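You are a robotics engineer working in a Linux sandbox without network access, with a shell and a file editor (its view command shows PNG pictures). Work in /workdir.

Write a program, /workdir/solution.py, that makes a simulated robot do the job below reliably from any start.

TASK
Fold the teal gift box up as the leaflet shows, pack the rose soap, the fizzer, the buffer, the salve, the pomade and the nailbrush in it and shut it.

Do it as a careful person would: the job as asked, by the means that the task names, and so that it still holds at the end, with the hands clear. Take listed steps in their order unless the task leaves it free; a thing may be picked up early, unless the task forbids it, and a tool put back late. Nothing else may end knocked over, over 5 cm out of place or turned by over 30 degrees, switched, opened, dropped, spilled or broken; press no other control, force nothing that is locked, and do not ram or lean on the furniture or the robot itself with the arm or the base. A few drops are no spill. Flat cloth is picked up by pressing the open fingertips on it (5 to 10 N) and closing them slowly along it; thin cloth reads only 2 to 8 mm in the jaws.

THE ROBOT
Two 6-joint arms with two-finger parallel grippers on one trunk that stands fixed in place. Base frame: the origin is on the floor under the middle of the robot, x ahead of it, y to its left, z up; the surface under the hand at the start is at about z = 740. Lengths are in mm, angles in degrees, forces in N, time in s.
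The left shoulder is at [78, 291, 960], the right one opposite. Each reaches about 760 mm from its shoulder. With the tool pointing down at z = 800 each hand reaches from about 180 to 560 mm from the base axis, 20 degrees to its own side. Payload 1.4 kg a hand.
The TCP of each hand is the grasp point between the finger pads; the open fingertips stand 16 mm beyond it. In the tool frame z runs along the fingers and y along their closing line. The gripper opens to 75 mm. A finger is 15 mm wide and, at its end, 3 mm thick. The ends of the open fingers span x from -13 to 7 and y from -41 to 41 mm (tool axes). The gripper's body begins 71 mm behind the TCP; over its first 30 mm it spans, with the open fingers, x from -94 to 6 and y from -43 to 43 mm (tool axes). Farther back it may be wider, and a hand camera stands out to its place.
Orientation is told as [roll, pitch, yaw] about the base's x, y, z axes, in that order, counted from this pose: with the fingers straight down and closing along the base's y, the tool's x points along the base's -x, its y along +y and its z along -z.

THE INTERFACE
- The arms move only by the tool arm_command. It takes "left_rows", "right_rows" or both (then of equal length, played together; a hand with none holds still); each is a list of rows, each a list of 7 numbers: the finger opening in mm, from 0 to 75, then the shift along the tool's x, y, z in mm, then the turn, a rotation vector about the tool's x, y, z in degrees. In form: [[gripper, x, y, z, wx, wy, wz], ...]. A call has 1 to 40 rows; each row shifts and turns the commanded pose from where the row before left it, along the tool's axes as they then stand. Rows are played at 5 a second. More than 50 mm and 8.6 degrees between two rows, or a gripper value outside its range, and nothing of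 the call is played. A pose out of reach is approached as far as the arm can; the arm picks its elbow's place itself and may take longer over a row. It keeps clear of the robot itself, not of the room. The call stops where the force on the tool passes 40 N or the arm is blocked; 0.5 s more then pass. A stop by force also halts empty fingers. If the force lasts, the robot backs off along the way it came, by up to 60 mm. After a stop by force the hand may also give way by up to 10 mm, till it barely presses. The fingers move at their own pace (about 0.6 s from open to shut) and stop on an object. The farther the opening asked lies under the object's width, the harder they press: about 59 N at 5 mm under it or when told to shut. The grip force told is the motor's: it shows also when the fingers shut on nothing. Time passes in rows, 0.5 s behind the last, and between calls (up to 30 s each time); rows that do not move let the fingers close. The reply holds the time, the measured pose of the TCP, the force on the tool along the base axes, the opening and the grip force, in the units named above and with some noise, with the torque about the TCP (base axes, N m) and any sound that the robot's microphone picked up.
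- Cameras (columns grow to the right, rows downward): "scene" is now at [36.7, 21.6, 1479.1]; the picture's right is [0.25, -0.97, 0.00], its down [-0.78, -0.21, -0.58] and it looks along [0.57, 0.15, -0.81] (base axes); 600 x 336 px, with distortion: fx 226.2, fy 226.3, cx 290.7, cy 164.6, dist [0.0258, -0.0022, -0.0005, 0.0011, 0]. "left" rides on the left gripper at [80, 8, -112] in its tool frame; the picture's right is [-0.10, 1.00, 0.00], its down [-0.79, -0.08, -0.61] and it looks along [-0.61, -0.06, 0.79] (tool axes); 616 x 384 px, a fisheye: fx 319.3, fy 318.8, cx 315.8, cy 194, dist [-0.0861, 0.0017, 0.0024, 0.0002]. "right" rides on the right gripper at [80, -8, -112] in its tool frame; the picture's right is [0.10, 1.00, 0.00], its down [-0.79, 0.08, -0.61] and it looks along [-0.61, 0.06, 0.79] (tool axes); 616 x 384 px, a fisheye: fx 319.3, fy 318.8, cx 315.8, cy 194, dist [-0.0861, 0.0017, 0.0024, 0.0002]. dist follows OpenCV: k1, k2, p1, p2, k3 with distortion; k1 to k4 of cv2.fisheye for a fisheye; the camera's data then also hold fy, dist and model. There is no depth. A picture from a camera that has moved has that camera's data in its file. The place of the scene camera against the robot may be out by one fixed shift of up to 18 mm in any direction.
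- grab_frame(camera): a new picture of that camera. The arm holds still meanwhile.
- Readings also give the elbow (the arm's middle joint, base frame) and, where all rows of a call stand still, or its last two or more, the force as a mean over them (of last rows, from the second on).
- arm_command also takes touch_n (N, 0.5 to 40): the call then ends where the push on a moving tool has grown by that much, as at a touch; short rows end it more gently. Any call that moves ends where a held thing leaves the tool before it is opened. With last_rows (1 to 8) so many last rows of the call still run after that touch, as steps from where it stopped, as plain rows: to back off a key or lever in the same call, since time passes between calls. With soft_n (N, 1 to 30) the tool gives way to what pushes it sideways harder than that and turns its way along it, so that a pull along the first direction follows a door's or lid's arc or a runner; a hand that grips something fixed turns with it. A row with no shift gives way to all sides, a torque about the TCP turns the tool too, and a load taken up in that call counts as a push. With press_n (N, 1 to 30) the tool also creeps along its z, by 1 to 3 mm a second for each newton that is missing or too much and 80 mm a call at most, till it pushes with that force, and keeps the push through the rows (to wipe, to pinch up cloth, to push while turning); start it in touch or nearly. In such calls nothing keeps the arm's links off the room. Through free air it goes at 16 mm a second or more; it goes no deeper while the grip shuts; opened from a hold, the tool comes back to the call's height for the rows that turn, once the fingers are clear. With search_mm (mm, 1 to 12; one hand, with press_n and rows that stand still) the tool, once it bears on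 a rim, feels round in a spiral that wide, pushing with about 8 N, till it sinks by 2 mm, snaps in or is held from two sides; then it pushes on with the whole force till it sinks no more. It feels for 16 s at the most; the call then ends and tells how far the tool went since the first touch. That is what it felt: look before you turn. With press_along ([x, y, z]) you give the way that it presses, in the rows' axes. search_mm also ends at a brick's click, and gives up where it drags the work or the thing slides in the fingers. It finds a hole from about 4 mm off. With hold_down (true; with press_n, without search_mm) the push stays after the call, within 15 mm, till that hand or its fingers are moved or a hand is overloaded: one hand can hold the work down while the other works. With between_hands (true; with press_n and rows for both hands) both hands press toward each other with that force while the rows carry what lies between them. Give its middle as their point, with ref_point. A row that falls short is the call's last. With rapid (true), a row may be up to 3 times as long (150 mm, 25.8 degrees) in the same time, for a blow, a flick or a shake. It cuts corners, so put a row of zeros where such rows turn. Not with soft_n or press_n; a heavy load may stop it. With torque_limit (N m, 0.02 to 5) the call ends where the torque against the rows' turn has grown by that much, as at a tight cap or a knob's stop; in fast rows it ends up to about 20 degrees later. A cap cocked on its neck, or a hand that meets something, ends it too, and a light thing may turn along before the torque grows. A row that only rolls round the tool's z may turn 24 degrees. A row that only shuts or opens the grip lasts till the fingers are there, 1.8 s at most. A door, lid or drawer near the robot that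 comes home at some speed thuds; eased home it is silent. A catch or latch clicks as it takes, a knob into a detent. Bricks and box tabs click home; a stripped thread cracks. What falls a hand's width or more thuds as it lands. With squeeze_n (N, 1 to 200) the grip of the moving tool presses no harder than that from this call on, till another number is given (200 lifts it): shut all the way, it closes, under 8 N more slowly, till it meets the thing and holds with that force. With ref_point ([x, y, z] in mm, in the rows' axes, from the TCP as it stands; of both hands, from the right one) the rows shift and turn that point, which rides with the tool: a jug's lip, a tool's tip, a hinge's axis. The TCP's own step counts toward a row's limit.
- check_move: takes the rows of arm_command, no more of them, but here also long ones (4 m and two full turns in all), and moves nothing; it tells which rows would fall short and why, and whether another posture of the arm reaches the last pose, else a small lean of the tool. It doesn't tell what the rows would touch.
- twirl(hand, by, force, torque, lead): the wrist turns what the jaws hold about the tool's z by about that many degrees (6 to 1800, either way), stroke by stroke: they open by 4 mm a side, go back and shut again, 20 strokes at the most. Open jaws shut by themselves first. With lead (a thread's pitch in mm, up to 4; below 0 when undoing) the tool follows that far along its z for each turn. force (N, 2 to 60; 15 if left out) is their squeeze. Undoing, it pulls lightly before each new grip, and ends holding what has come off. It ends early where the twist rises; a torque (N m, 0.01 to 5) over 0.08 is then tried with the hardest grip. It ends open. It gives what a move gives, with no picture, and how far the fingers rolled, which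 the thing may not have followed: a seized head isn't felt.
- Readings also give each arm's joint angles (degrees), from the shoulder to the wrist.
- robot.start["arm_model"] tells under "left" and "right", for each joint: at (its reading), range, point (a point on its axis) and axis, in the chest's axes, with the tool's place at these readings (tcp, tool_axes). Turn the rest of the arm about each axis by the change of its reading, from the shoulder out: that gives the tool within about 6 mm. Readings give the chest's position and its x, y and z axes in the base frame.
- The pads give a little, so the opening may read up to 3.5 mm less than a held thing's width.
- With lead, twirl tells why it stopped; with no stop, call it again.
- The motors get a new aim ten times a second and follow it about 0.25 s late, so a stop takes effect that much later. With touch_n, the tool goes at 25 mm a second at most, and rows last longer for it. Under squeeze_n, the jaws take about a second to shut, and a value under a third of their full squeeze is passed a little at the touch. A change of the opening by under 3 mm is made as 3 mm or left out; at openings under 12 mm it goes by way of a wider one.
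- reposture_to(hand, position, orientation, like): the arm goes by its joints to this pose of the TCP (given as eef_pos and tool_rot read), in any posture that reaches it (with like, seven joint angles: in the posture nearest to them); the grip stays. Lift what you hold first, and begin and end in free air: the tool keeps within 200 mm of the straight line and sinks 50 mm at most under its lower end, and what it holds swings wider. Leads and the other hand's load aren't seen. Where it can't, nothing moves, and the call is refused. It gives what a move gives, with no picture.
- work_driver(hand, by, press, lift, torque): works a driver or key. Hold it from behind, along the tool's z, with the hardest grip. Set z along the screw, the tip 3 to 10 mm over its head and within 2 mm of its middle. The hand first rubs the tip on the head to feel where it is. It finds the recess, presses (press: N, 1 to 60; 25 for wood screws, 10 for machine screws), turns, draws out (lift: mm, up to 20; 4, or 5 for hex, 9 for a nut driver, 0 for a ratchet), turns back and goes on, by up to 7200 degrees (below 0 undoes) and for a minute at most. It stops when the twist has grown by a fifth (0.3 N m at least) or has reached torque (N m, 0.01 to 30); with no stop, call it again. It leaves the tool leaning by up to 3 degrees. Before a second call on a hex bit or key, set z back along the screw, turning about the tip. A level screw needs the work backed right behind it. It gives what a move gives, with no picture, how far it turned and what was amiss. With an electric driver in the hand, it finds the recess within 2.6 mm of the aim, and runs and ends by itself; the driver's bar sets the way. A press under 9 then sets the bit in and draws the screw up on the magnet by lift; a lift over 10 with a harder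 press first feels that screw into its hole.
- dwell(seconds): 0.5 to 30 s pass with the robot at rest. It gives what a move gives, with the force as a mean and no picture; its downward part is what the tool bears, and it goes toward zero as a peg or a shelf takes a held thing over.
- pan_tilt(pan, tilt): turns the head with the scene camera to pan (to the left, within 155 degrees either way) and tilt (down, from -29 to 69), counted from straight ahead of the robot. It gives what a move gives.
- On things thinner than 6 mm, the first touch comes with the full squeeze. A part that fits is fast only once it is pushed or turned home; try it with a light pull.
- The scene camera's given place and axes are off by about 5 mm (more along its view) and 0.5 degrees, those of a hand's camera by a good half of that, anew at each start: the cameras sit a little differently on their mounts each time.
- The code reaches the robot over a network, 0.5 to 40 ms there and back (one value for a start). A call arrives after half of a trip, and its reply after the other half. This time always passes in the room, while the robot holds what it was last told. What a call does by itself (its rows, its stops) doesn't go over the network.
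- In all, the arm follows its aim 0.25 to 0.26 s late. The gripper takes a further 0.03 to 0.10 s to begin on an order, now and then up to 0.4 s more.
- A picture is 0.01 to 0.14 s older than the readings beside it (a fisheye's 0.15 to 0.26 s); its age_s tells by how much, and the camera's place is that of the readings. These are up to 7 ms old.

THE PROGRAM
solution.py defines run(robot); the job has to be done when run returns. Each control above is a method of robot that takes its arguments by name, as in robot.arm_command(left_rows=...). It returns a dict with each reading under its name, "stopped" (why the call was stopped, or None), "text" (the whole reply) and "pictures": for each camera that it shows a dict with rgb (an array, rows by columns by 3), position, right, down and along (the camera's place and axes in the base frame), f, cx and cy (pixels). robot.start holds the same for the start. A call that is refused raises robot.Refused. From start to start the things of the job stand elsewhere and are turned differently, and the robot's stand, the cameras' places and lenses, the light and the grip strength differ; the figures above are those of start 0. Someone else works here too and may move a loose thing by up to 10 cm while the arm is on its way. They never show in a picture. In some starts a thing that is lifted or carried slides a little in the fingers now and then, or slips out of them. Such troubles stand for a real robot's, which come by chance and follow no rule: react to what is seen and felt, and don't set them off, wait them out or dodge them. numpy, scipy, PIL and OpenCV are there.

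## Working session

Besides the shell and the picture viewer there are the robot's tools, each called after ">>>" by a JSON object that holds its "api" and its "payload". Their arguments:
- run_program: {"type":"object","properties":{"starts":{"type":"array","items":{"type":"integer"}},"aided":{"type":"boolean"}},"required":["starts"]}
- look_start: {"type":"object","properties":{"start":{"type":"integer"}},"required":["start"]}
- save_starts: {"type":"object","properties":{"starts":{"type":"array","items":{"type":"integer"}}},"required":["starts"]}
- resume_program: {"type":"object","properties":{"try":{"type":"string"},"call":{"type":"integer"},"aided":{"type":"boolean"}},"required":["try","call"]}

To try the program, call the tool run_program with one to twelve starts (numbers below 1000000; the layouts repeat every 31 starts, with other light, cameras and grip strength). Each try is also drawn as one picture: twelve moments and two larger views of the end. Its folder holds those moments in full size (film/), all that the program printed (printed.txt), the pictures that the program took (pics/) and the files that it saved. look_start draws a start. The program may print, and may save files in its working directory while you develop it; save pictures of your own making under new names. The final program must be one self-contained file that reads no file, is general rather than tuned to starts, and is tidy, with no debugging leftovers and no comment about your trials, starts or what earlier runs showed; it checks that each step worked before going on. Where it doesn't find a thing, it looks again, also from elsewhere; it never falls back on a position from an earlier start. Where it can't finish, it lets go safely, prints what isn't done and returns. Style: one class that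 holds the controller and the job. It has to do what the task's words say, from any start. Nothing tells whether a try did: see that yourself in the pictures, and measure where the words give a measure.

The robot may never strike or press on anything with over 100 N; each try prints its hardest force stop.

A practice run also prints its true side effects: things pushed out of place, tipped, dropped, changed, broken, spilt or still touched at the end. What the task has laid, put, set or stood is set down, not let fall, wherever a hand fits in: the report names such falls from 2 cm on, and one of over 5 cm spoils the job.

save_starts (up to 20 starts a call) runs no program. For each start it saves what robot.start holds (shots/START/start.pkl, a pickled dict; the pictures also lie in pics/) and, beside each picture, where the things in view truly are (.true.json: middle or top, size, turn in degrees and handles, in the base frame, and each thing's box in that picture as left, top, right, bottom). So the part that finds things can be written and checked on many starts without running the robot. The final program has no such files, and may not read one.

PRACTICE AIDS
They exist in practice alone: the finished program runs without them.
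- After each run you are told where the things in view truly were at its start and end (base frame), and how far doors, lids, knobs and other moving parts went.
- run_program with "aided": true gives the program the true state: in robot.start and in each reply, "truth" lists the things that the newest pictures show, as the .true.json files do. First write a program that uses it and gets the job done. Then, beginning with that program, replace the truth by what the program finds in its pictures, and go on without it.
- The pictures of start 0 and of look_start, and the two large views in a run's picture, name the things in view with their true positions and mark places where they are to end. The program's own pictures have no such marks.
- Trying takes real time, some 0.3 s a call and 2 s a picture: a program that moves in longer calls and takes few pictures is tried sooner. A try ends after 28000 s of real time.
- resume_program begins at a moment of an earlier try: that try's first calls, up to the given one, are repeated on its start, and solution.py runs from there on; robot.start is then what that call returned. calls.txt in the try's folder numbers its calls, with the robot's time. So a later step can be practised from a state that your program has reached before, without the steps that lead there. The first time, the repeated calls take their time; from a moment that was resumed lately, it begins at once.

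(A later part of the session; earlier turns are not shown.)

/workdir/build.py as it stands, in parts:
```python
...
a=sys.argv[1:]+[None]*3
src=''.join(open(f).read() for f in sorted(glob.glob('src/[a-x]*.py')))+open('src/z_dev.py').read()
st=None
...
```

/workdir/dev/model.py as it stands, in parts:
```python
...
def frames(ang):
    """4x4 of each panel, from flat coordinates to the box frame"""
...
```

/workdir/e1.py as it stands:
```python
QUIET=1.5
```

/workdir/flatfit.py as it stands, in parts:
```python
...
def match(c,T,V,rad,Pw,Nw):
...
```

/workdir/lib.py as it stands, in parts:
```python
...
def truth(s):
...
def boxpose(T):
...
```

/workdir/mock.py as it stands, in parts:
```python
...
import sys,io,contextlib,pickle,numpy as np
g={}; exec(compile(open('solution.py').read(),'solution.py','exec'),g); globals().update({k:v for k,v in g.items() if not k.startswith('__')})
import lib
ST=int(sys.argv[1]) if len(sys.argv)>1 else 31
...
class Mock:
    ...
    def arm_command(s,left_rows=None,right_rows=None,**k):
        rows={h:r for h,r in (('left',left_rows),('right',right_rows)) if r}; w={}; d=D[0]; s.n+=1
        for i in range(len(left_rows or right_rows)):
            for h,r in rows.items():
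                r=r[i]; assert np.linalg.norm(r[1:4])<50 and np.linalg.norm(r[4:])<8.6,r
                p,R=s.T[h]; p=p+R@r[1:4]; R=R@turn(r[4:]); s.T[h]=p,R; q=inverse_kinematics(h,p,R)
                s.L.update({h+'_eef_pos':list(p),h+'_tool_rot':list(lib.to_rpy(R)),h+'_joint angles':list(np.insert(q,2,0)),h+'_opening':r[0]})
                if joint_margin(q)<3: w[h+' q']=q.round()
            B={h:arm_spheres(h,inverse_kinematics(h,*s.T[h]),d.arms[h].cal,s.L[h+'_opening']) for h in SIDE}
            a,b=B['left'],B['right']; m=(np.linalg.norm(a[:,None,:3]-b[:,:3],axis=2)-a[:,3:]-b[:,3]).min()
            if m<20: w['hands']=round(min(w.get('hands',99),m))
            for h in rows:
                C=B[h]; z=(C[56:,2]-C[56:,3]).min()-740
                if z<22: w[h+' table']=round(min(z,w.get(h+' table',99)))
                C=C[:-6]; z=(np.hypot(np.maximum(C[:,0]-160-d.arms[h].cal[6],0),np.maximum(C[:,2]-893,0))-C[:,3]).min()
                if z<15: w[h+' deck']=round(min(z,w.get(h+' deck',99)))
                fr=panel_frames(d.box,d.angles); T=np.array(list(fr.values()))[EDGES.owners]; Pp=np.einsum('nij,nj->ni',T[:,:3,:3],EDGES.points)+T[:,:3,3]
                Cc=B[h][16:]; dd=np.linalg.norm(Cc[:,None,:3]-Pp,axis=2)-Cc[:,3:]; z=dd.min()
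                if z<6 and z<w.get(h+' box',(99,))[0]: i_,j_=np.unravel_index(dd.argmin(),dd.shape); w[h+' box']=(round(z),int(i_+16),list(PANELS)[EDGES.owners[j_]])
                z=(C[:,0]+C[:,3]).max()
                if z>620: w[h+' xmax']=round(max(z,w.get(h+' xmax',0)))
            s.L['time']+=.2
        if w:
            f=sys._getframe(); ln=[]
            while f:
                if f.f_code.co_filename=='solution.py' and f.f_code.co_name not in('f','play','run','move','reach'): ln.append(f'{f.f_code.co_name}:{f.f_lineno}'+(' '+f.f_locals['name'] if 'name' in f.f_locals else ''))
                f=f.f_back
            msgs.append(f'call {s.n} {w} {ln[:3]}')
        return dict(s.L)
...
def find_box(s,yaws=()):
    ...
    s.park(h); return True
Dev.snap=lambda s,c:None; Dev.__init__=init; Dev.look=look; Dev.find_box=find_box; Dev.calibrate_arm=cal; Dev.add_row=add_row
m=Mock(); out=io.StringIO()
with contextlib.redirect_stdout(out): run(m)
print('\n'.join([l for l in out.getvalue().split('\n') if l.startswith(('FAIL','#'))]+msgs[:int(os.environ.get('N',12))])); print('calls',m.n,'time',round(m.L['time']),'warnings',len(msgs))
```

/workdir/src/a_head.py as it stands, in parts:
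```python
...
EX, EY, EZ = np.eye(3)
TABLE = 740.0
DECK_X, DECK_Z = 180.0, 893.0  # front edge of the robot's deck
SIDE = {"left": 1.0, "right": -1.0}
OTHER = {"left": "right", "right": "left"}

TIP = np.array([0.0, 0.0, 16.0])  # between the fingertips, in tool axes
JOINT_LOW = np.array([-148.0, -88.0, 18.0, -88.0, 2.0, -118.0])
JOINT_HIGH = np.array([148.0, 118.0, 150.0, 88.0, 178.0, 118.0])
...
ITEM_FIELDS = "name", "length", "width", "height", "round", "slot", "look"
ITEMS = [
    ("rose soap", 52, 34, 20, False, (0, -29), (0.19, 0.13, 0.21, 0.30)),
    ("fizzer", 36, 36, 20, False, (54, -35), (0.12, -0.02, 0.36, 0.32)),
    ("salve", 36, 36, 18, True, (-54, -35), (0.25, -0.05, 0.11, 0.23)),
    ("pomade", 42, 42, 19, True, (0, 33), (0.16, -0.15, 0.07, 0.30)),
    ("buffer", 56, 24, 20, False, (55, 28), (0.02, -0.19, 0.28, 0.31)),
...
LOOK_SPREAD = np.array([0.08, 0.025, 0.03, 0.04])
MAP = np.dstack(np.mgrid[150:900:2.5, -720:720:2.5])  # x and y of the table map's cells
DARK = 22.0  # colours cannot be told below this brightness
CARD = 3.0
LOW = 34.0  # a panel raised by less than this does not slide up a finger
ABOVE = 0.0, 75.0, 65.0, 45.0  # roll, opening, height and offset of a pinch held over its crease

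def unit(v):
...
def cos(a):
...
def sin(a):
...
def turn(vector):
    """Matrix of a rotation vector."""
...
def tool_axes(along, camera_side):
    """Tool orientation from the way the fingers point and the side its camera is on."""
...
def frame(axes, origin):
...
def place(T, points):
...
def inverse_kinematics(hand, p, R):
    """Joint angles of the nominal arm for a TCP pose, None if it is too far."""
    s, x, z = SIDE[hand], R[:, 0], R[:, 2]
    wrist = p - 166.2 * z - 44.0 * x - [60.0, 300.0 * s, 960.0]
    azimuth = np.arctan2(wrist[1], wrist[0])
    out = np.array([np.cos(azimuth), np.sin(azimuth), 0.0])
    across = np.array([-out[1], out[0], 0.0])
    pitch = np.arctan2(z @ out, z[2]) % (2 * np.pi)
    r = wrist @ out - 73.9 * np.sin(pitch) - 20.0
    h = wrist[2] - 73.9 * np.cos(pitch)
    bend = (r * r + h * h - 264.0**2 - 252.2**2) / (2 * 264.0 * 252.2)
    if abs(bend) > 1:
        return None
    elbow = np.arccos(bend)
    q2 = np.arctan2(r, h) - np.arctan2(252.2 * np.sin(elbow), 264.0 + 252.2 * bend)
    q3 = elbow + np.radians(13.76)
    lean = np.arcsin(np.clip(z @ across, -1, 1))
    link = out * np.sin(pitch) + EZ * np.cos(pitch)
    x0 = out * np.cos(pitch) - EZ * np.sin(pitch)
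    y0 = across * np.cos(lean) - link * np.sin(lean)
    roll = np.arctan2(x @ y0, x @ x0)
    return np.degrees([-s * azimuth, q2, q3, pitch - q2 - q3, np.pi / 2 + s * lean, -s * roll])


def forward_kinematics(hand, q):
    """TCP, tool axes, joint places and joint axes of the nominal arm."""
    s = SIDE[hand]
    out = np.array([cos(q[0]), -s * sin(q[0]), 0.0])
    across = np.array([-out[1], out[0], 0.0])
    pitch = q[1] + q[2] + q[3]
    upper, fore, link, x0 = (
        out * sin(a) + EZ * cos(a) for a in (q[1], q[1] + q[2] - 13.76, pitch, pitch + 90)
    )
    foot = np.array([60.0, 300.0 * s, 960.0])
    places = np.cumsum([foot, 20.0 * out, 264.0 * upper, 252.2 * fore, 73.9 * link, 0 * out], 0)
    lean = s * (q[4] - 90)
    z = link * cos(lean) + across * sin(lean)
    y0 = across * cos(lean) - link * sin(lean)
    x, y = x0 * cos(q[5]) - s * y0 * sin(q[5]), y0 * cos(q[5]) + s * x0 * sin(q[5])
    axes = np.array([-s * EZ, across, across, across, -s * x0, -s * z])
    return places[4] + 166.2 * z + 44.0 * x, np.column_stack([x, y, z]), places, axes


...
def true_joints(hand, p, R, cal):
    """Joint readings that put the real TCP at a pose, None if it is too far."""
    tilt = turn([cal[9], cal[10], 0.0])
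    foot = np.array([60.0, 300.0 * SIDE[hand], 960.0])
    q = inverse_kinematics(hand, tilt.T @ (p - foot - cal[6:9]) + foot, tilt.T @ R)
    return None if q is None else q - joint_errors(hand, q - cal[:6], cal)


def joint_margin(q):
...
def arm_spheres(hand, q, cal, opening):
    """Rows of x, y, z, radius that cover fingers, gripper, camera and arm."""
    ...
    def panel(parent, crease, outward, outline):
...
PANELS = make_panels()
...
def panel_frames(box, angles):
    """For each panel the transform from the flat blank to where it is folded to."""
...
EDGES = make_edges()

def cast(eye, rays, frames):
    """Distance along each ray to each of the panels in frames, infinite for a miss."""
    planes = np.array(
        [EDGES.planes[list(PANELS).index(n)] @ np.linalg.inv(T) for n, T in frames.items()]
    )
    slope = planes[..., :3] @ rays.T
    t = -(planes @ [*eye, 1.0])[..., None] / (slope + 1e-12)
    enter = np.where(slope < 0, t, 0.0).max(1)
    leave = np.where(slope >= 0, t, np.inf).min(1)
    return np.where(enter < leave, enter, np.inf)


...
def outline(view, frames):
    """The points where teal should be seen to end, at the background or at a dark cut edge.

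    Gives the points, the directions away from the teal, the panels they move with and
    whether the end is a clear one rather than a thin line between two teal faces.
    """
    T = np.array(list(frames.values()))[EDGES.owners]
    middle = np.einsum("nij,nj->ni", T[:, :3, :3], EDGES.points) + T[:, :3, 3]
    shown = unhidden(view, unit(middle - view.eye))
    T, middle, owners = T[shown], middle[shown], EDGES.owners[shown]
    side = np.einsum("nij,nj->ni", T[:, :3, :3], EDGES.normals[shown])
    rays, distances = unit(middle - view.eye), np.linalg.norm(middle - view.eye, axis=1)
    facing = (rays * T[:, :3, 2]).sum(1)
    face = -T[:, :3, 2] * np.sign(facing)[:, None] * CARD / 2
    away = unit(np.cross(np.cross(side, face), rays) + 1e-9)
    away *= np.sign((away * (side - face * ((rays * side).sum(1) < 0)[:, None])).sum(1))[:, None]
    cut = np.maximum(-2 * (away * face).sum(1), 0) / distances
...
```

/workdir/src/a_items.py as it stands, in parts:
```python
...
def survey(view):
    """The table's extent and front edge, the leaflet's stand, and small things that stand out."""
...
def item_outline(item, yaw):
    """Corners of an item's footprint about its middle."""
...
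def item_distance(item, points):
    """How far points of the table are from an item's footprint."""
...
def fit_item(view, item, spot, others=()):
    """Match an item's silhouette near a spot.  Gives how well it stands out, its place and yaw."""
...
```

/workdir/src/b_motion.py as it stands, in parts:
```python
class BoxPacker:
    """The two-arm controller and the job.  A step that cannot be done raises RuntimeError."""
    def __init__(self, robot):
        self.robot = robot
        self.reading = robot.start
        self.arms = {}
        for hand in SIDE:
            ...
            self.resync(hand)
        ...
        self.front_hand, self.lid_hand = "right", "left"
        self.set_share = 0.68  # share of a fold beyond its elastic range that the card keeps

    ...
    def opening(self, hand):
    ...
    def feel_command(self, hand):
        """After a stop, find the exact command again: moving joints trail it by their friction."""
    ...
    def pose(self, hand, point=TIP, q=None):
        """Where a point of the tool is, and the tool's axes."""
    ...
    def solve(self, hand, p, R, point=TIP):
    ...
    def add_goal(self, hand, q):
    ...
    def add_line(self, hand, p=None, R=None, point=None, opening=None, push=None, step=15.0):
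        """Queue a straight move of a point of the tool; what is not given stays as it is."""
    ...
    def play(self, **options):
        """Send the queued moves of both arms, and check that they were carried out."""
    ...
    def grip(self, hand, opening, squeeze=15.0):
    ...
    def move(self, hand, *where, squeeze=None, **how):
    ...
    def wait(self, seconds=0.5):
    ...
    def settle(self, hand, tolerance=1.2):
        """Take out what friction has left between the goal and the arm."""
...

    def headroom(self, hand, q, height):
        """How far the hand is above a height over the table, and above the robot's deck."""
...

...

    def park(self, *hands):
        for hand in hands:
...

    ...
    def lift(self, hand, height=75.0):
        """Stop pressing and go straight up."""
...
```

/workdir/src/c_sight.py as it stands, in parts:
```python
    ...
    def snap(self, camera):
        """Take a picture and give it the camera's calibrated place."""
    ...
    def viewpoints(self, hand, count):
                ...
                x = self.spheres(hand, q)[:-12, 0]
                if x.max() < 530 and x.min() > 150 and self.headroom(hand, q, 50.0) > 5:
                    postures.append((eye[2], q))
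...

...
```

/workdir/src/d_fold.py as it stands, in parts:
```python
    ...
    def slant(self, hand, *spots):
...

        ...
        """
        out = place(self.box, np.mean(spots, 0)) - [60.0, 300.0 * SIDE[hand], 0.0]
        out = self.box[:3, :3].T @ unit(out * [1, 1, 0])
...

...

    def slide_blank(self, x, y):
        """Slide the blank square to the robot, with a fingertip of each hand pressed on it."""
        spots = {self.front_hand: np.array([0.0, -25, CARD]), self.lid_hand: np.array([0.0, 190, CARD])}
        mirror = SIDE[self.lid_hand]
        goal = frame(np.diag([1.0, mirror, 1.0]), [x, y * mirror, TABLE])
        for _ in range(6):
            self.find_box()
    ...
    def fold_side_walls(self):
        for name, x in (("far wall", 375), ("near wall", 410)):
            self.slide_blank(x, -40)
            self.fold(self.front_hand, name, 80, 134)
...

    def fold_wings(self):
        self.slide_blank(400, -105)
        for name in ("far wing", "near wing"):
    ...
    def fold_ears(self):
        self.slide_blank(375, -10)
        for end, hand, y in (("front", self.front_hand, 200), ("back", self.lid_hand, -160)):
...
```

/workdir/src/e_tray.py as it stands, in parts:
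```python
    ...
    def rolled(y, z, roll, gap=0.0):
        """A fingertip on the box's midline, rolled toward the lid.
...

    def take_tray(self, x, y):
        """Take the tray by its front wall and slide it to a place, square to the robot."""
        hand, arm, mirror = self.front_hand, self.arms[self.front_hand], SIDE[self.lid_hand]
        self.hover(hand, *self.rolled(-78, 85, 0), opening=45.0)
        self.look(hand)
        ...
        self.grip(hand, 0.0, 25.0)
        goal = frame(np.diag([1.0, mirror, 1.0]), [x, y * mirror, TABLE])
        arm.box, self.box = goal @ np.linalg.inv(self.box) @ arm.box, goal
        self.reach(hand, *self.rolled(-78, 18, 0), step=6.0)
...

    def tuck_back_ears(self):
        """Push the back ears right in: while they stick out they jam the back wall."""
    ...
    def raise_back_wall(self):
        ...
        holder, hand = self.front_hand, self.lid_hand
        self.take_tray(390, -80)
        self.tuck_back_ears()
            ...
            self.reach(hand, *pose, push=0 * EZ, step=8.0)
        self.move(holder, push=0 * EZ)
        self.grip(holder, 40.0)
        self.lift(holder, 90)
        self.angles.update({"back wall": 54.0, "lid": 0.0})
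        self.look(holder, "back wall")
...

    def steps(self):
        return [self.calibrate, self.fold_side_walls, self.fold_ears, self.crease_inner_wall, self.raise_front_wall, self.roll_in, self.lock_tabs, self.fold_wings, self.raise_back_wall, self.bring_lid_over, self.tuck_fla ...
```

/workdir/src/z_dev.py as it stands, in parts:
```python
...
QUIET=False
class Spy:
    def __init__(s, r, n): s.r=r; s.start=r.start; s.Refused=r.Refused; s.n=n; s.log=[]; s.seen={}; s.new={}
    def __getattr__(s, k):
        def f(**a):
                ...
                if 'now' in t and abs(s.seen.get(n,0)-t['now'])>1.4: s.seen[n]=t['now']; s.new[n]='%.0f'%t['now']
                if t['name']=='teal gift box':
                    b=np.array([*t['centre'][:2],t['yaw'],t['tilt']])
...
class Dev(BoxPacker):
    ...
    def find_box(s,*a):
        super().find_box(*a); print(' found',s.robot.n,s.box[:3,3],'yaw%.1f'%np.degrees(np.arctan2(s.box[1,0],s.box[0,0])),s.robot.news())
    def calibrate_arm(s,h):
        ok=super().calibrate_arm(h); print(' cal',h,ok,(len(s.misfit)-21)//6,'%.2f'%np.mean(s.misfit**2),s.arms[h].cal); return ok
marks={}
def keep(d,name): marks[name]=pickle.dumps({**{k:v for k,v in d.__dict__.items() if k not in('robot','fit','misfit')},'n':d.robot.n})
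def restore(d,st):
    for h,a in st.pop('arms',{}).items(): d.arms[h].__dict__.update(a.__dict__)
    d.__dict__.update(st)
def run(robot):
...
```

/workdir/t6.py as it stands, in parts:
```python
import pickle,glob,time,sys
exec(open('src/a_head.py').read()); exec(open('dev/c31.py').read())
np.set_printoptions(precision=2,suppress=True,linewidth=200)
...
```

View /workdir/v/a.png

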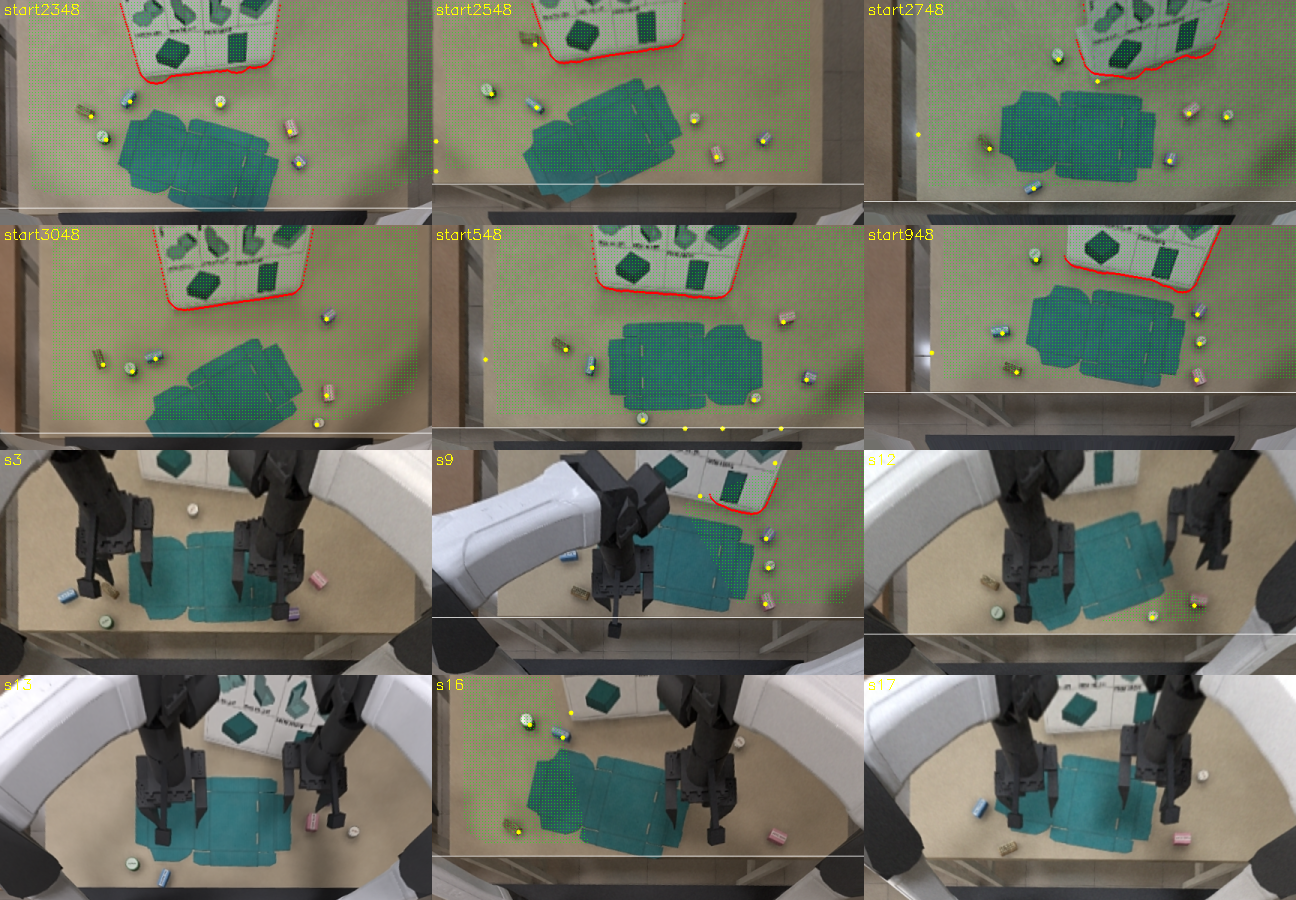

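```bash
cd /workdir && python3 - <<'E'
def sub(p,a,b,n=1):
    s=open(p).read(); assert a in s,(p,a); open(p,'w').write(s.replace(a,b,n))
sub('src/a_head.py','''JOINT_LOW =''','''PAD = np.array([0.0, 0.0, 8.0])  # where the fingers hold an item
JOINT_LOW =''')
sub('src/a_head.py','''OTHER = {''','''SHOULDER = {hand: np.array([60.0, 300.0 * side, 960.0]) for hand, side in SIDE.items()}
OTHER = {''')
sub('src/a_head.py','[60.0, 300.0 * s, 960.0]\n    azimuth','SHOULDER[hand]\n    azimuth')
sub('src/a_head.py','foot = np.array([60.0, 300.0 * s, 960.0])','foot = SHOULDER[hand]')
sub('src/a_head.py','foot = np.array([60.0, 300.0 * SIDE[hand], 960.0])','foot = SHOULDER[hand]')
sub('src/d_fold.py','[60.0, 300.0 * SIDE[hand], 0.0]','SHOULDER[hand]')
sub('src/a_head.py','''def cast(eye, rays, frames):
    """Distance along each ray to each of the panels in frames, infinite for a miss."""
    planes = np.array(
        [EDGES.planes[list(PANELS).index(n)] @ np.linalg.inv(T) for n, T in frames.items()]
    )
''','''def card_points(frames):
    """Points along the outlines of all panels."""
    T = np.array(list(frames.values()))[EDGES.owners]
    return np.einsum("nij,nj->ni", T[:, :3, :3], EDGES.points) + T[:, :3, 3]


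def card_distance(frames, points):
    """How far points are at least from the nearest panel."""
    planes = EDGES.planes @ np.linalg.inv(list(frames.values()))
    return (planes[..., :3] @ points.T + planes[..., 3:]).max(1).min(0)


def cast(eye, rays, frames):
    """Distance along each ray to each panel, infinite for a miss."""
    planes = EDGES.planes @ np.linalg.inv(list(frames.values()))
''')
sub('src/a_head.py','''    T = np.array(list(frames.values()))[EDGES.owners]
    middle = np.einsum("nij,nj->ni", T[:, :3, :3], EDGES.points) + T[:, :3, 3]
    shown''','''    T, middle = np.array(list(frames.values()))[EDGES.owners], card_points(frames)
    shown''')
s=open('src/b_motion.py').read()
a=s.index('    def headroom'); b=s.index('    def park')
s=s[:a]+'''    def headroom(self, hand, q, height, card):
        """How far the hand is above a height over the table, above the box and above the deck."""
        spheres = self.spheres(hand, q)[:-12]
        x, y, z, radius = *place(np.linalg.inv(self.box), spheres[:, :3]).T, spheres[:, 3]
        under = (abs(card[:, 1:2] - y) < radius + 25) & (abs(x) < radius + 125)
        floor = np.maximum(height, (under * card[:, 2:]).max(0) + 22)
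        floor = np.maximum(floor, (spheres[:, 0] - radius < DECK_X) * (DECK_Z + 22 - TABLE))
        return (z - radius - floor).min()

    def add_swing(self, hand, goal, height=60.0, opening=None):
        """Queue a move by the joints, arched so that the hand passes over everything."""
        if joint_margin(goal) < 0:
            raise RuntimeError(f"the {hand} hand cannot reach")
        arm = self.arms[hand]
        arm.opening = arm.opening if opening is None else opening
        card = card_points(panel_frames(np.eye(4), self.angles))
        count = int(abs((goal - arm.goal) / [3.0, 3.0, 4.0, 5.0, 5.0, 6.0]).max() * 1.3) + 2
        t, up = np.linspace(0, 1, count + 1), np.array([0.0, -1.0, 0.0, 0.0, 0.0, 0.0])
        path = arm.goal + np.outer(t - 0.06 * sin(360 * t), goal - arm.goal)
        needed = [
            next((a for a in range(45) if self.headroom(hand, q + a * up, height, card) > 0), 45)
            for q in path
        ]
        arch = (needed - 2.5 * count * abs(t - t[:, None])).max(1)
        rise = [path[0] + a * up for a in np.arange(2.5, arch[1], 2.5)]
        fall = [goal + a * up for a in np.arange(0, max(arch[-2], 1), 2.5)[::-1]]
        for q in (*rise, *(path + np.outer(arch, up))[1:-1], *fall):
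            self.add_goal(hand, q)

'''+s[b:]
s=s.replace('''        self.set_share =''','''        self.items = [SimpleNamespace(**dict(zip(ITEM_FIELDS, row)), packed=False) for row in ITEMS]
        self.table = None
        self.set_share =''')
open('src/b_motion.py','w').write(s)
sub('src/c_sight.py','self.headroom(hand, q, 50.0) > 5','self.headroom(hand, q, 55.0, EDGES.points) > 0')
s=open('src/e_tray.py').read(); s=s[:s.index('    def steps')]; open('src/e_tray.py','w').write(s)
sub('src/d_fold.py','''    def slide_blank(self, x, y):
        """Slide the blank square to the robot, with a fingertip of each hand pressed on it."""
        spots = {self.front_hand: np.array([0.0, -25, CARD]), self.lid_hand: np.array([0.0, 190, CARD])}
        mirror = SIDE[self.lid_hand]
        goal = frame(np.diag([1.0, mirror, 1.0]), [x, y * mirror, TABLE])
''','''    def station(self, name):
        """The pose in which the box is within reach for a part of the work."""
        (x, inset, y), mirror = STATIONS[name], SIDE[self.lid_hand]
        x = max(x, self.table.edge + inset)
        return frame(np.diag([1.0, mirror, 1.0]), [x, y * mirror, TABLE])

    def slide_blank(self, station):
        """Slide the blank to a station, with a fingertip of each hand pressed on it."""
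        spots = {self.front_hand: CARD * EZ - 25 * EY, self.lid_hand: CARD * EZ + 190 * EY}
        goal = self.station(station)
''')
sub('src/d_fold.py','''        for name, x in (("far wall", 375), ("near wall", 410)):
            self.slide_blank(x, -40)''','''        for name in ("far wall", "near wall"):
            self.slide_blank(name)''')
sub('src/d_fold.py','self.slide_blank(400, -105)','self.slide_blank("wings")')
sub('src/d_fold.py','self.slide_blank(375, -10)','self.slide_blank("ears")')
sub('src/e_tray.py','''    def take_tray(self, x, y):
        """Take the tray by its front wall and slide it to a place, square to the robot."""
        hand, arm, mirror = self.front_hand, self.arms[self.front_hand], SIDE[self.lid_hand]
''','''    def take_tray(self, station):
        """Take the tray by its front wall and slide it to a station."""
        hand, arm, goal = self.front_hand, self.arms[self.front_hand], self.station(station)
''')
sub('src/e_tray.py','''        goal = frame(np.diag([1.0, mirror, 1.0]), [x, y * mirror, TABLE])
''','')
sub('src/e_tray.py','self.take_tray(390, -80)','self.take_tray("lid")')
sub('src/e_tray.py','''    def tuck_back_ears''','''    def leave_tray(self):
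        self.move(self.front_hand, push=0 * EZ)
        self.grip(self.front_hand, 30.0)
        self.lift(self.front_hand, 90)

    def tuck_back_ears''')
sub('src/e_tray.py','''        self.move(holder, push=0 * EZ)
        self.grip(holder, 40.0)
        self.lift(holder, 90)
''','''        self.reach(hand, *self.rolled(290, 125, -68))
        self.leave_tray()
''')
sub('src/a_head.py','''DARK =''','''# Where the box is worked on: its least x, its least distance behind the table's edge, and its y.
STATIONS = {
    "far wall": (375, 55, -40),
    "near wall": (410, 105, -40),
    "ears": (375, 45, -10),
    "wings": (400, 100, -105),
    "lid": (390, 50, -80),
    "packing": (375, 55, 0),
}

DARK =''')
E
cat > src/f_items.py <<'E'
    # ------------------------------------------------------------------- items

    def others(self, item):
        return [other for other in self.items if other is not item]

    def find_items(self):
        """With both arms out of the way, find the table and the items that are not packed yet."""
        self.park(*SIDE)
        missing = [item for item in self.items if not item.packed]
        for pan, tilt in ((0, 54), (28, 54), (-28, 54), (0, 42), (0, 68)):
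            self.reading = self.robot.pan_tilt(pan=pan, tilt=tilt)
            view = self.snap("scene")
            table = survey(view)
            self.table = self.table or table
            matches = [
                (np.linalg.norm((look - item.look) / LOOK_SPREAD), spot, item)
                for (spot, look), item in product(zip(table.spots, table.looks), missing)
            ]
            for unlikeness, spot, item in sorted(matches, key=lambda match: match[0]):
                placed = [other for other in self.items if other not in missing]
                free = all(item_distance(other, spot) > 8 for other in placed)
                if item in missing and free and unlikeness < 6:
                    score, spot, yaw = fit_item(view, item, spot, placed)
                    if score > 0.25:
                        item.spot, item.yaw = spot, yaw
                        missing.remove(item)
            if not missing:
                return
        raise RuntimeError(f"the {missing[0].name} cannot be found")

    def inspect(self, hand, item):
        """Measure an item's place from a hand's camera."""
        self.feel_command(hand)
        score, spot, yaw = fit_item(self.snap(hand), item, item.spot, self.others(item))
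        if score < 0.3:
            raise RuntimeError(f"the {item.name} is not where it was")
        item.spot, item.yaw = spot, yaw

    def clearance(self, hand, q, opening, item):
        """How far a hand is from the box, the other items, the leaflet, the deck and the table."""
        spheres = arm_spheres(hand, q, self.arms[hand].cal, opening)[:-12]
        centres, (x, y, z, radius) = spheres[:, :3], spheres.T
        ahead, beside = self.table.stand.T[..., None]
        stand = np.hypot(np.maximum(ahead + 0.3 * (z - TABLE) - x, 0), beside - y)
        gaps = [item_distance(other, centres) for other in self.others(item)]
        gaps = [np.maximum(gap, z - TABLE - 22) for gap in gaps]
        gaps.append(card_distance(panel_frames(self.box, self.angles), centres))
        gaps.append(stand.min(0, initial=1e3) - 10)
        gaps.append(np.maximum(x - DECK_X, z - DECK_Z - 10))
        gaps.append(np.where(radius > 15, z - TABLE - 12, np.inf))
        return (np.min(gaps, 0) - radius).min()

    def posture(self, hand, item, p, R, opening):
        """A pose of the finger pads, the place above it, and how much room the arm has there."""
        above = p + 62 * EZ - 20 * R[:, 2] * [1, 1, 0]
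        low, high = (self.solve(hand, at, R, PAD) for at in (p, above))
        room = min(joint_margin(low) - 4, joint_margin(high) - 4, 20)
        if room > 0:
            room = min(room, 2 * self.clearance(hand, low, opening, item) + 4)
        return SimpleNamespace(p=p, R=R, above=above, q=high, opening=opening, room=room)

    def grasp(self, hand, item, spot, yaw, pitch, opening):
        """The best hold on an item at a spot, with the tool pitched about its closing line."""
        postures = []
        for heading in range(0, 360, 30) if yaw is None else (yaw, yaw + 180):
            side = turn(heading * EZ) @ EX
            R = tool_axes(-EZ * cos(pitch) - side * sin(pitch), side)
            posture = self.posture(hand, item, np.array([*spot, TABLE + 11]), R, opening)
            posture.heading = heading
            posture.merit = posture.room + 2 * side[:2] @ unit(SHOULDER[hand][:2] - spot)
            postures.append(posture)
        return max(postures, key=lambda posture: (posture.room > 0, posture.merit))

    def plan_carry(self, hand, item, spot, yaw):
        """How a hand best takes an item to a spot, at any yaw if none is given; None if it can't."""
        plans = []
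        for across, pitch in product((0,) if item.round else (0, 90), range(-34, 39, 6)):
            span = item.length if across else item.width
            heading = None if item.round else item.yaw + across
            take = self.grasp(hand, item, item.spot, heading, pitch, min(span + 24, 75))
            if take.room > 0:
                heading = None if yaw is None else yaw + across
                give = self.grasp(hand, item, spot, heading, pitch, span + 8)
                merit = min(take.merit, give.merit) - 0.15 * abs(pitch - 8) - 0.3 * span
                if give.room > 0:
                    plans.append((merit, SimpleNamespace(take=take, give=give, across=across, span=span)))
        return max(plans, key=lambda entry: entry[0], default=(0, None))[1]

    def go_above(self, hand, posture, opening=None):
        self.add_swing(hand, posture.q, 45.0, opening)
        self.play()

    def touch_down(self, hand, p, R):
        """Lower the finger pads to a point, where the fingers or their load should come to rest."""
        self.move(hand, p + 24 * EZ, R, PAD, step=10.0)
        self.settle(hand, 2.0)
        self.add_line(hand, p + 6 * EZ, step=5.0)
        self.move(hand, p - 4 * EZ, push=-2 * EZ, step=2.5)
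        height = self.pose(hand, PAD)[0][2] - p[2]
        self.move(hand, p + (height + 1) * EZ, push=0 * EZ)
        return height

    def take(self, hand, item, plan):
        self.grip(hand, plan.take.opening)
        if self.touch_down(hand, plan.take.p, plan.take.R) > 10:
            raise RuntimeError(f"the fingers do not get round the {item.name}")
        self.move(hand, self.pose(hand, PAD, self.arms[hand].goal)[0] + 3 * EZ)
        self.grip(hand, 0.0, GENTLE)
        self.wait()
        self.check_hold(hand, item, plan)
        self.move(hand, plan.take.above, step=8.0)
        self.check_hold(hand, item, plan)

    def check_hold(self, hand, item, plan):
        if abs(self.opening(hand) + 1 - plan.span) > 6:
            raise RuntimeError(f"the {item.name} is not held")

    def give(self, hand, item, plan, p, R):
        self.check_hold(hand, item, plan)
        self.touch_down(hand, p, R)
        self.grip(hand, plan.give.opening)
        self.move(hand, p + plan.give.above - plan.give.p, step=8.0)
        item.spot, item.yaw = p[:2], plan.give.heading - plan.across
        self.grip(hand, 75.0)
        self.inspect(hand, item)

    def fetch(self, hand, item, spot, yaw=None):
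        """Pick an item up so that it can be put down at a spot.  Gives the plan, if there is one."""
        plan = self.plan_carry(hand, item, spot, yaw)
        for _ in range(4):
            if plan is None:
                return None
            self.go_above(hand, plan.take, 75.0)
            self.inspect(hand, item)
            before, plan = plan.take, self.plan_carry(hand, item, spot, yaw)
            if plan and np.linalg.norm(place(frame(before.R, before.p) - frame(plan.take.R, plan.take.p), [20, 0, -20])) < 10:
                break
        self.go_above(hand, plan.take)
        self.take(hand, item, plan)
        return plan

    def rake(self, hand, item):
        """Draw an item that is too far to grasp nearer, with a fingertip pressed on it."""
        out = unit([*(item.spot - SHOULDER[hand][:2]), 0.0])

        def plan():
            postures = []
            for pitch, way in product(range(30, 70, 4), (1, -1)):
                R = tool_axes(out * sin(pitch) - EZ * cos(pitch), way * np.cross(EZ, out))
                p = [*item.spot, TABLE + 22] - 6 * out - R @ (TIP - PAD)
                postures.append(self.posture(hand, item, p, R, 0.0))
            best = max(postures, key=lambda posture: posture.room)
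            if best.room <= 0:
                raise RuntimeError(f"the {item.name} is out of reach")
            return best

        self.go_above(hand, plan(), 0.0)
        self.inspect(hand, item)
        posture = plan()
        p = posture.p + self.touch_down(hand, posture.p, posture.R) * EZ
        self.add_line(hand, push=-4 * EZ)
        self.move(hand, p - 70 * out, push=-4 * EZ - 2 * out, step=5.0)
        self.lift(hand, 85)
        item.spot = item.spot - 55 * out[:2]

    def hands_for(self, item):
        return sorted(SIDE, key=lambda hand: np.linalg.norm(item.spot - SHOULDER[hand][:2]))

    def swept(self, points):
        """How far points are outside the area that the blank passes over between its stations."""
        poses = [self.box] + [self.station(name) for name in ("far wall", "near wall", "ears")]
        area = cv2.convexHull(np.float32([place(T, EDGES.points)[:, :2] for T in poses]).reshape(-1, 2))
        return -np.array([cv2.pointPolygonTest(area, tuple(point), True) for point in points])

    def set_aside(self, item):
        """Move an item to a free spot beside the blank's way that is within easy reach."""
        hand = self.hands_for(item)[0]
        spots = self.table.room
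        reach = np.linalg.norm(spots - SHOULDER[hand][:2], axis=1)
        spots = spots[(reach < 475) & (spots[:, 0] > 325)]
        spots = spots[self.swept(spots) > item.length / 2 + 28]
        free = np.min([item_distance(other, spots) for other in self.others(item)], 0)
        merit = np.minimum(free - item.length / 2, 32) - 0.05 * abs(spots[:, 1]) + 0.01 * spots[:, 0]
        for spot in spots[np.argsort(-merit)[:15:5]]:
            plan = self.fetch(hand, item, spot)
            if plan:
                self.go_above(hand, plan.give)
                return self.give(hand, item, plan, plan.give.p, plan.give.R)
        self.rake(hand, item)

    def in_the_way(self, item):
        reach = np.linalg.norm(item.spot - SHOULDER[self.hands_for(item)[0]][:2])
        return self.swept([item.spot])[0] < item.length / 2 + 16 or reach > 488 or item.spot[0] < 312

    def clear_table(self):
        """Set aside the items that lie where the blank must slide, or too far or near to pack."""
        for _ in range(14):
            self.find_items()
            waiting = [item for item in self.items if self.in_the_way(item)]
            if not waiting:
                return
            self.set_aside(min(waiting, key=lambda item: item.spot[0]))
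        raise RuntimeError("the table cannot be cleared")

    def pack_item(self, item):
        slot = self.station("packing")[:3, :3] @ [*item.slot, CARD + 11]
        yaw = 90 + np.degrees(np.arctan2(self.box[1, 0], self.box[0, 0]))
        hand = self.hands_for(item)[0]
        self.park(OTHER[hand])
        plan = self.fetch(hand, item, place(self.box, slot)[:2], yaw)
        if plan is None:
            raise RuntimeError(f"the {item.name} cannot be brought to the box")
        before = self.box[:3, :3]
        self.go_above(hand, plan.give)
        self.check_hold(hand, item, plan)
        self.look(hand)
        box = self.arms[hand].box
        self.give(hand, item, plan, place(box, slot), self.box[:3, :3] @ before.T @ plan.give.R)
        corners = item.spot + item_outline(item, item.yaw) - box[:2, 3]
        item.packed = (abs(corners @ box[:2, :2]) < [88, 72]).all()
        if not item.packed:
            raise RuntimeError(f"the {item.name} does not lie on the box's floor")

    def pack(self):
        self.take_tray("packing")
        self.leave_tray()
        self.find_items()
        for item in sorted(self.items, key=lambda item: (self.hands_for(item), -item.slot[0])):
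            if not item.packed:
                self.pack_item(item)
        self.park(*SIDE)
        self.take_tray("lid")
        self.leave_tray()

    def steps(self):
        return [self.calibrate, self.clear_table, self.fold_side_walls, self.fold_ears, self.crease_inner_wall, self.raise_front_wall, self.roll_in, self.lock_tabs, self.fold_wings, self.raise_back_wall, self.pack, self.bring_lid_over, self.tuck_flap]
E
python3 - <<'E'
def sub(p,a,b,n=1):
    s=open(p).read(); assert a in s,(p,a); open(p,'w').write(s.replace(a,b,n))
sub('/workdir/src/a_head.py','CARD = 3.0\n','CARD = 3.0\nGENTLE = 10.0  # squeeze on the items\n')
# mock: stub item vision
sub('/workdir/mock.py','''Dev.snap=lambda''','''EDGE=[235,285,280,270,215,224,337,275,205,342,285,239,285,200,270,330,290,280,335,295,234,215,285,207,270,287,250,229,340,207,207]
def find_items(s):
    s.park(*SIDE)
    if s.table is None:
        T={**lib.truth(ST%31+31 if ST%31<9 else ST),**lib.truth(ST)}; T.setdefault('pomade',{'centre':[750,245],'yaw':0}); e=EDGE[ST%31]; y=lib.boxpose(T)[0][1]
        room=MAP[::4,::4].reshape(-1,2)
        s.table=SimpleNamespace(edge=e,room=room[(room[:,0]>e+43)&(abs(room[:,1]-y)<590)],stand=np.array([[e+400,y+k] for k in range(-150,100,5)],float))
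        for i in s.items: i.spot,i.yaw=np.array(T[i.name]['centre'][:2],float),T[i.name]['yaw']
def fetch(s,h,i,spot,yaw=None):
    p=BoxPacker.fetch(s,h,i,spot,yaw)
    if p: print('#',i.name[:3],h[0],i.spot.astype(int),'>',spot.astype(int),'p%.0f'%np.degrees(np.arcsin(-p.take.R[2,0])),'X' if p.span>i.width else '','r%.0f/%.0f'%(p.take.room,p.give.room),end='')
    return p
def rake(s,h,i): print('# RAKE',i.name[:3],end=''); BoxPacker.rake(s,h,i)
Dev.find_items=find_items; Dev.inspect=Dev.check_hold=lambda *a:None; Dev.fetch=fetch; Dev.rake=rake
Dev.snap=lambda''')
sub('/workdir/mock.py',"if l.startswith(('FAIL','#'))","if 'FAIL' in l or l.startswith('#')")
E
cd /workdir; python3 build.py - calibrate,clear_table e1.py; time (for s in 0 1 2 3 4 5; do echo "-- $s"; N=3 python3 mock.py $s; done)
```

```text
-- 0
# buf l [538 491] > [480 400] p14  r20/20# nai l [549 362] > [490 480] p8  r20/20# ros r [ 613 -288] > [ 530 -270] p20  r20/20== end 90
call 54 {'left xmax': 640} ['go_above:1600', 'fetch:1642', 'set_aside:1694']
call 55 {'left xmax': 640} ['go_above:1600', 'fetch:1647', 'set_aside:1694']
call 56 {'left xmax': 640} ['grip:735', 'take:1613', 'fetch:1648']
calls 87 time 199 warnings 20
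-- 1
# nai l [409 315] > [530 320] p8  r20/20# fiz r [ 624 -328] > [ 330 -320] p32  r20/13# pom l [630 305] > [520 390] p26  r20/20== end 91
call 47 {'left xmax': 629} ['go_above:1600', 'set_aside:1696', 'clear_table:1711']
call 48 {'left xmax': 632} ['touch_down:1604', 'give:1629', 'set_aside:1697']
call 49 {'left xmax': 632} ['touch_down:1607', 'give:1629', 'set_aside:1697']
calls 88 time 204 warnings 28
-- 2
# nai l [330 322] > [470 370] p-22  r19/20# pom l [540 148] > [400 370] p14  r20/20# buf l [571 340] > [330 410] p14  r20/16# RAKE salFAILED 91 RuntimeError('the salve is out of reach') [('clear_table', 1711), ('set_aside', 1698), ('rake', 74), ('rake', 1666), ('plan', 1663)]
call 72 {'left xmax': 648} ['go_above:1600', 'fetch:1642', 'set_aside:1694']
call 73 {'left xmax': 648} ['go_above:1600', 'fetch:1647', 'set_aside:1694']
call 74 {'left xmax': 648} ['grip:735', 'take:1613', 'fetch:1648']
calls 88 time 197 warnings 10
-- 3
# pom l [304 354] > [530 340] p-4  r20/20# fiz r [ 333 -246] > [ 530 -270] p2  r20/20# nai l [409 345] > [450 380] p8  r20/20# sal l [661  78] > [370 370] p38  r16/20== end 107
call 87 {'left xmax': 687} ['go_above:1600', 'fetch:1642', 'set_aside:1694']
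call 88 {'left xmax': 685} ['go_above:1600', 'fetch:1647', 'set_aside:1694']
call 89 {'left xmax': 685} ['grip:735', 'take:1613', 'fetch:1648']
calls 103 time 222 warnings 10
-- 4
# fiz r [ 271 -266] > [ 470 -270] p-16  r20/20# buf l [625 332] > [530 320] p26  r20/20== end 72
call 54 {'left xmax': 675} ['go_above:1600', 'fetch:1642', 'set_aside:1694']
call 55 {'left xmax': 675} ['go_above:1600', 'fetch:1647', 'set_aside:1694']
call 56 {'left xmax': 675} ['grip:735', 'take:1613', 'fetch:1648']
calls 70 time 181 warnings 10
-- 5
# pom l [256  18] > [410 280] p-22  r17/20# sal r [ 323 -353] > [ 510 -430] p8  r10/20# buf l [429 189] > [330 290] p2  r20/20# ros r [ 587 -453] > [ 430 -440] p32  r20/20== end 108
call 88 {'right xmax': 652} ['go_above:1600', 'fetch:1642', 'set_aside:1694']
call 89 {'right xmax': 652} ['go_above:1600', 'fetch:1647', 'set_aside:1694']
call 90 {'right xmax': 652} ['grip:735', 'take:1613', 'fetch:1648']
calls 104 time 222 warnings 10
real	0m51.516s
user	0m51.596s
sys	0m1.072s
```

```bash
cd /workdir && python3 - <<'E'
def sub(p,a,b,n=1):
    s=open(p).read(); assert a in s,(p,a); open(p,'w').write(s.replace(a,b,n))
sub('mock.py',"[[e+400,y+k] for k in range(-150,100,5)]","[[e+400,y+k] for k in range(-150,100,5) if all(abs(T[i.name]['centre'][1]-y-k)>90 or T[i.name]['centre'][0]<e+350 for i in s.items)]+[[900,0]]")
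sub('mock.py',"if z>620:","if z>620 and abs(C[0,1])<150:")
sub('mock.py',"open('solution.py').read()","open(__import__('os').environ.get('SOL','solution.py')).read()")
sub('src/z_dev.py',"""                if t['name']=='teal gift box':""","""                if 'teal' not in t['name'] and 'centre' in t: s.things[t['name']]=t
                if t['name']=='teal gift box':""")
sub('src/z_dev.py',"s.seen={}; s.new={}\n    def __getattr__","s.seen={}; s.new={}; s.things={}\n    def __getattr__")
sub('src/z_dev.py',"""    def calibrate_arm(s,h):""","""    def miss(s,i):
        t=s.robot.things.get(i.name)
        if not t: return '%s@%.0f,%.0f/%.0f'%(i.name[:3],*i.spot,i.yaw)
        m=90 if i.length==i.width else 180
        return '%s%+.0f%+.0f'%(i.name[:3],*(i.spot-t['centre'][:2]-s.off))+('' if i.round else '/%.0f'%((i.yaw-t['yaw']+m/2)%m-m/2))+(' TILT%d'%t['tilt'] if t['tilt']>5 else '')
    off=0
    def find_items(s):
        super().find_items()
        if not QUIET or not hasattr(s,'told'): s.told=1; print(' items',s.robot.n,'edge%.0f'%s.table.edge,*[s.miss(i) for i in s.items if not i.packed])
    def inspect(s,h,i):
        keep(s,str(s.robot.n))
        try: super().inspect(h,i)
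        finally:
            if QUIET is not True: print(' [%d %s %.2f'%(s.robot.n,h[0],LAST[0]),s.miss(i),end=']')
    def touch_down(s,h,*a):
        z=super().touch_down(h,*a)
        if QUIET is not True: print(' z%+.0f'%z,end='')
        return z
    def take(s,h,i,p):
        try: super().take(h,i,p)
        finally:
            if QUIET is not True: print(' p%.0f g%.0f/%d f%.0f'%(np.degrees(np.arcsin(-p.take.R[2,0])),s.opening(h),p.span,s.reading[h+'_finger_force']),end='')
    def give(s,*a):
        try: super().give(*a)
        finally:
            if QUIET is not True: print()
    def rake(s,h,i): print(' RAKE',i.name,i.spot); super().rake(h,i)
    def calibrate_arm(s,h):""")
sub('src/z_dev.py',"super().find_box(*a); print(","super().find_box(*a); s.off=s.box[:2,3]-s.robot.seen.get('box',s.box[:2,3])[:2]; print(")
sub('src/z_dev.py',"marks={}\n","""marks={}
LAST=[0]; fit_item0=fit_item
def fit_item(*a):
    r=fit_item0(*a); LAST[0]=r[0]; return r
""")
E
python3 build.py - calibrate,clear_table e1.py; cp solution.py /tmp/m1.py; (for s in $(seq 2 30); do echo "-- $s $(SOL=/tmp/m1.py N=2 python3 mock.py $s)"; done > /tmp/m1.txt 2>&1 &) ; echo ok
```

```text
ok
```

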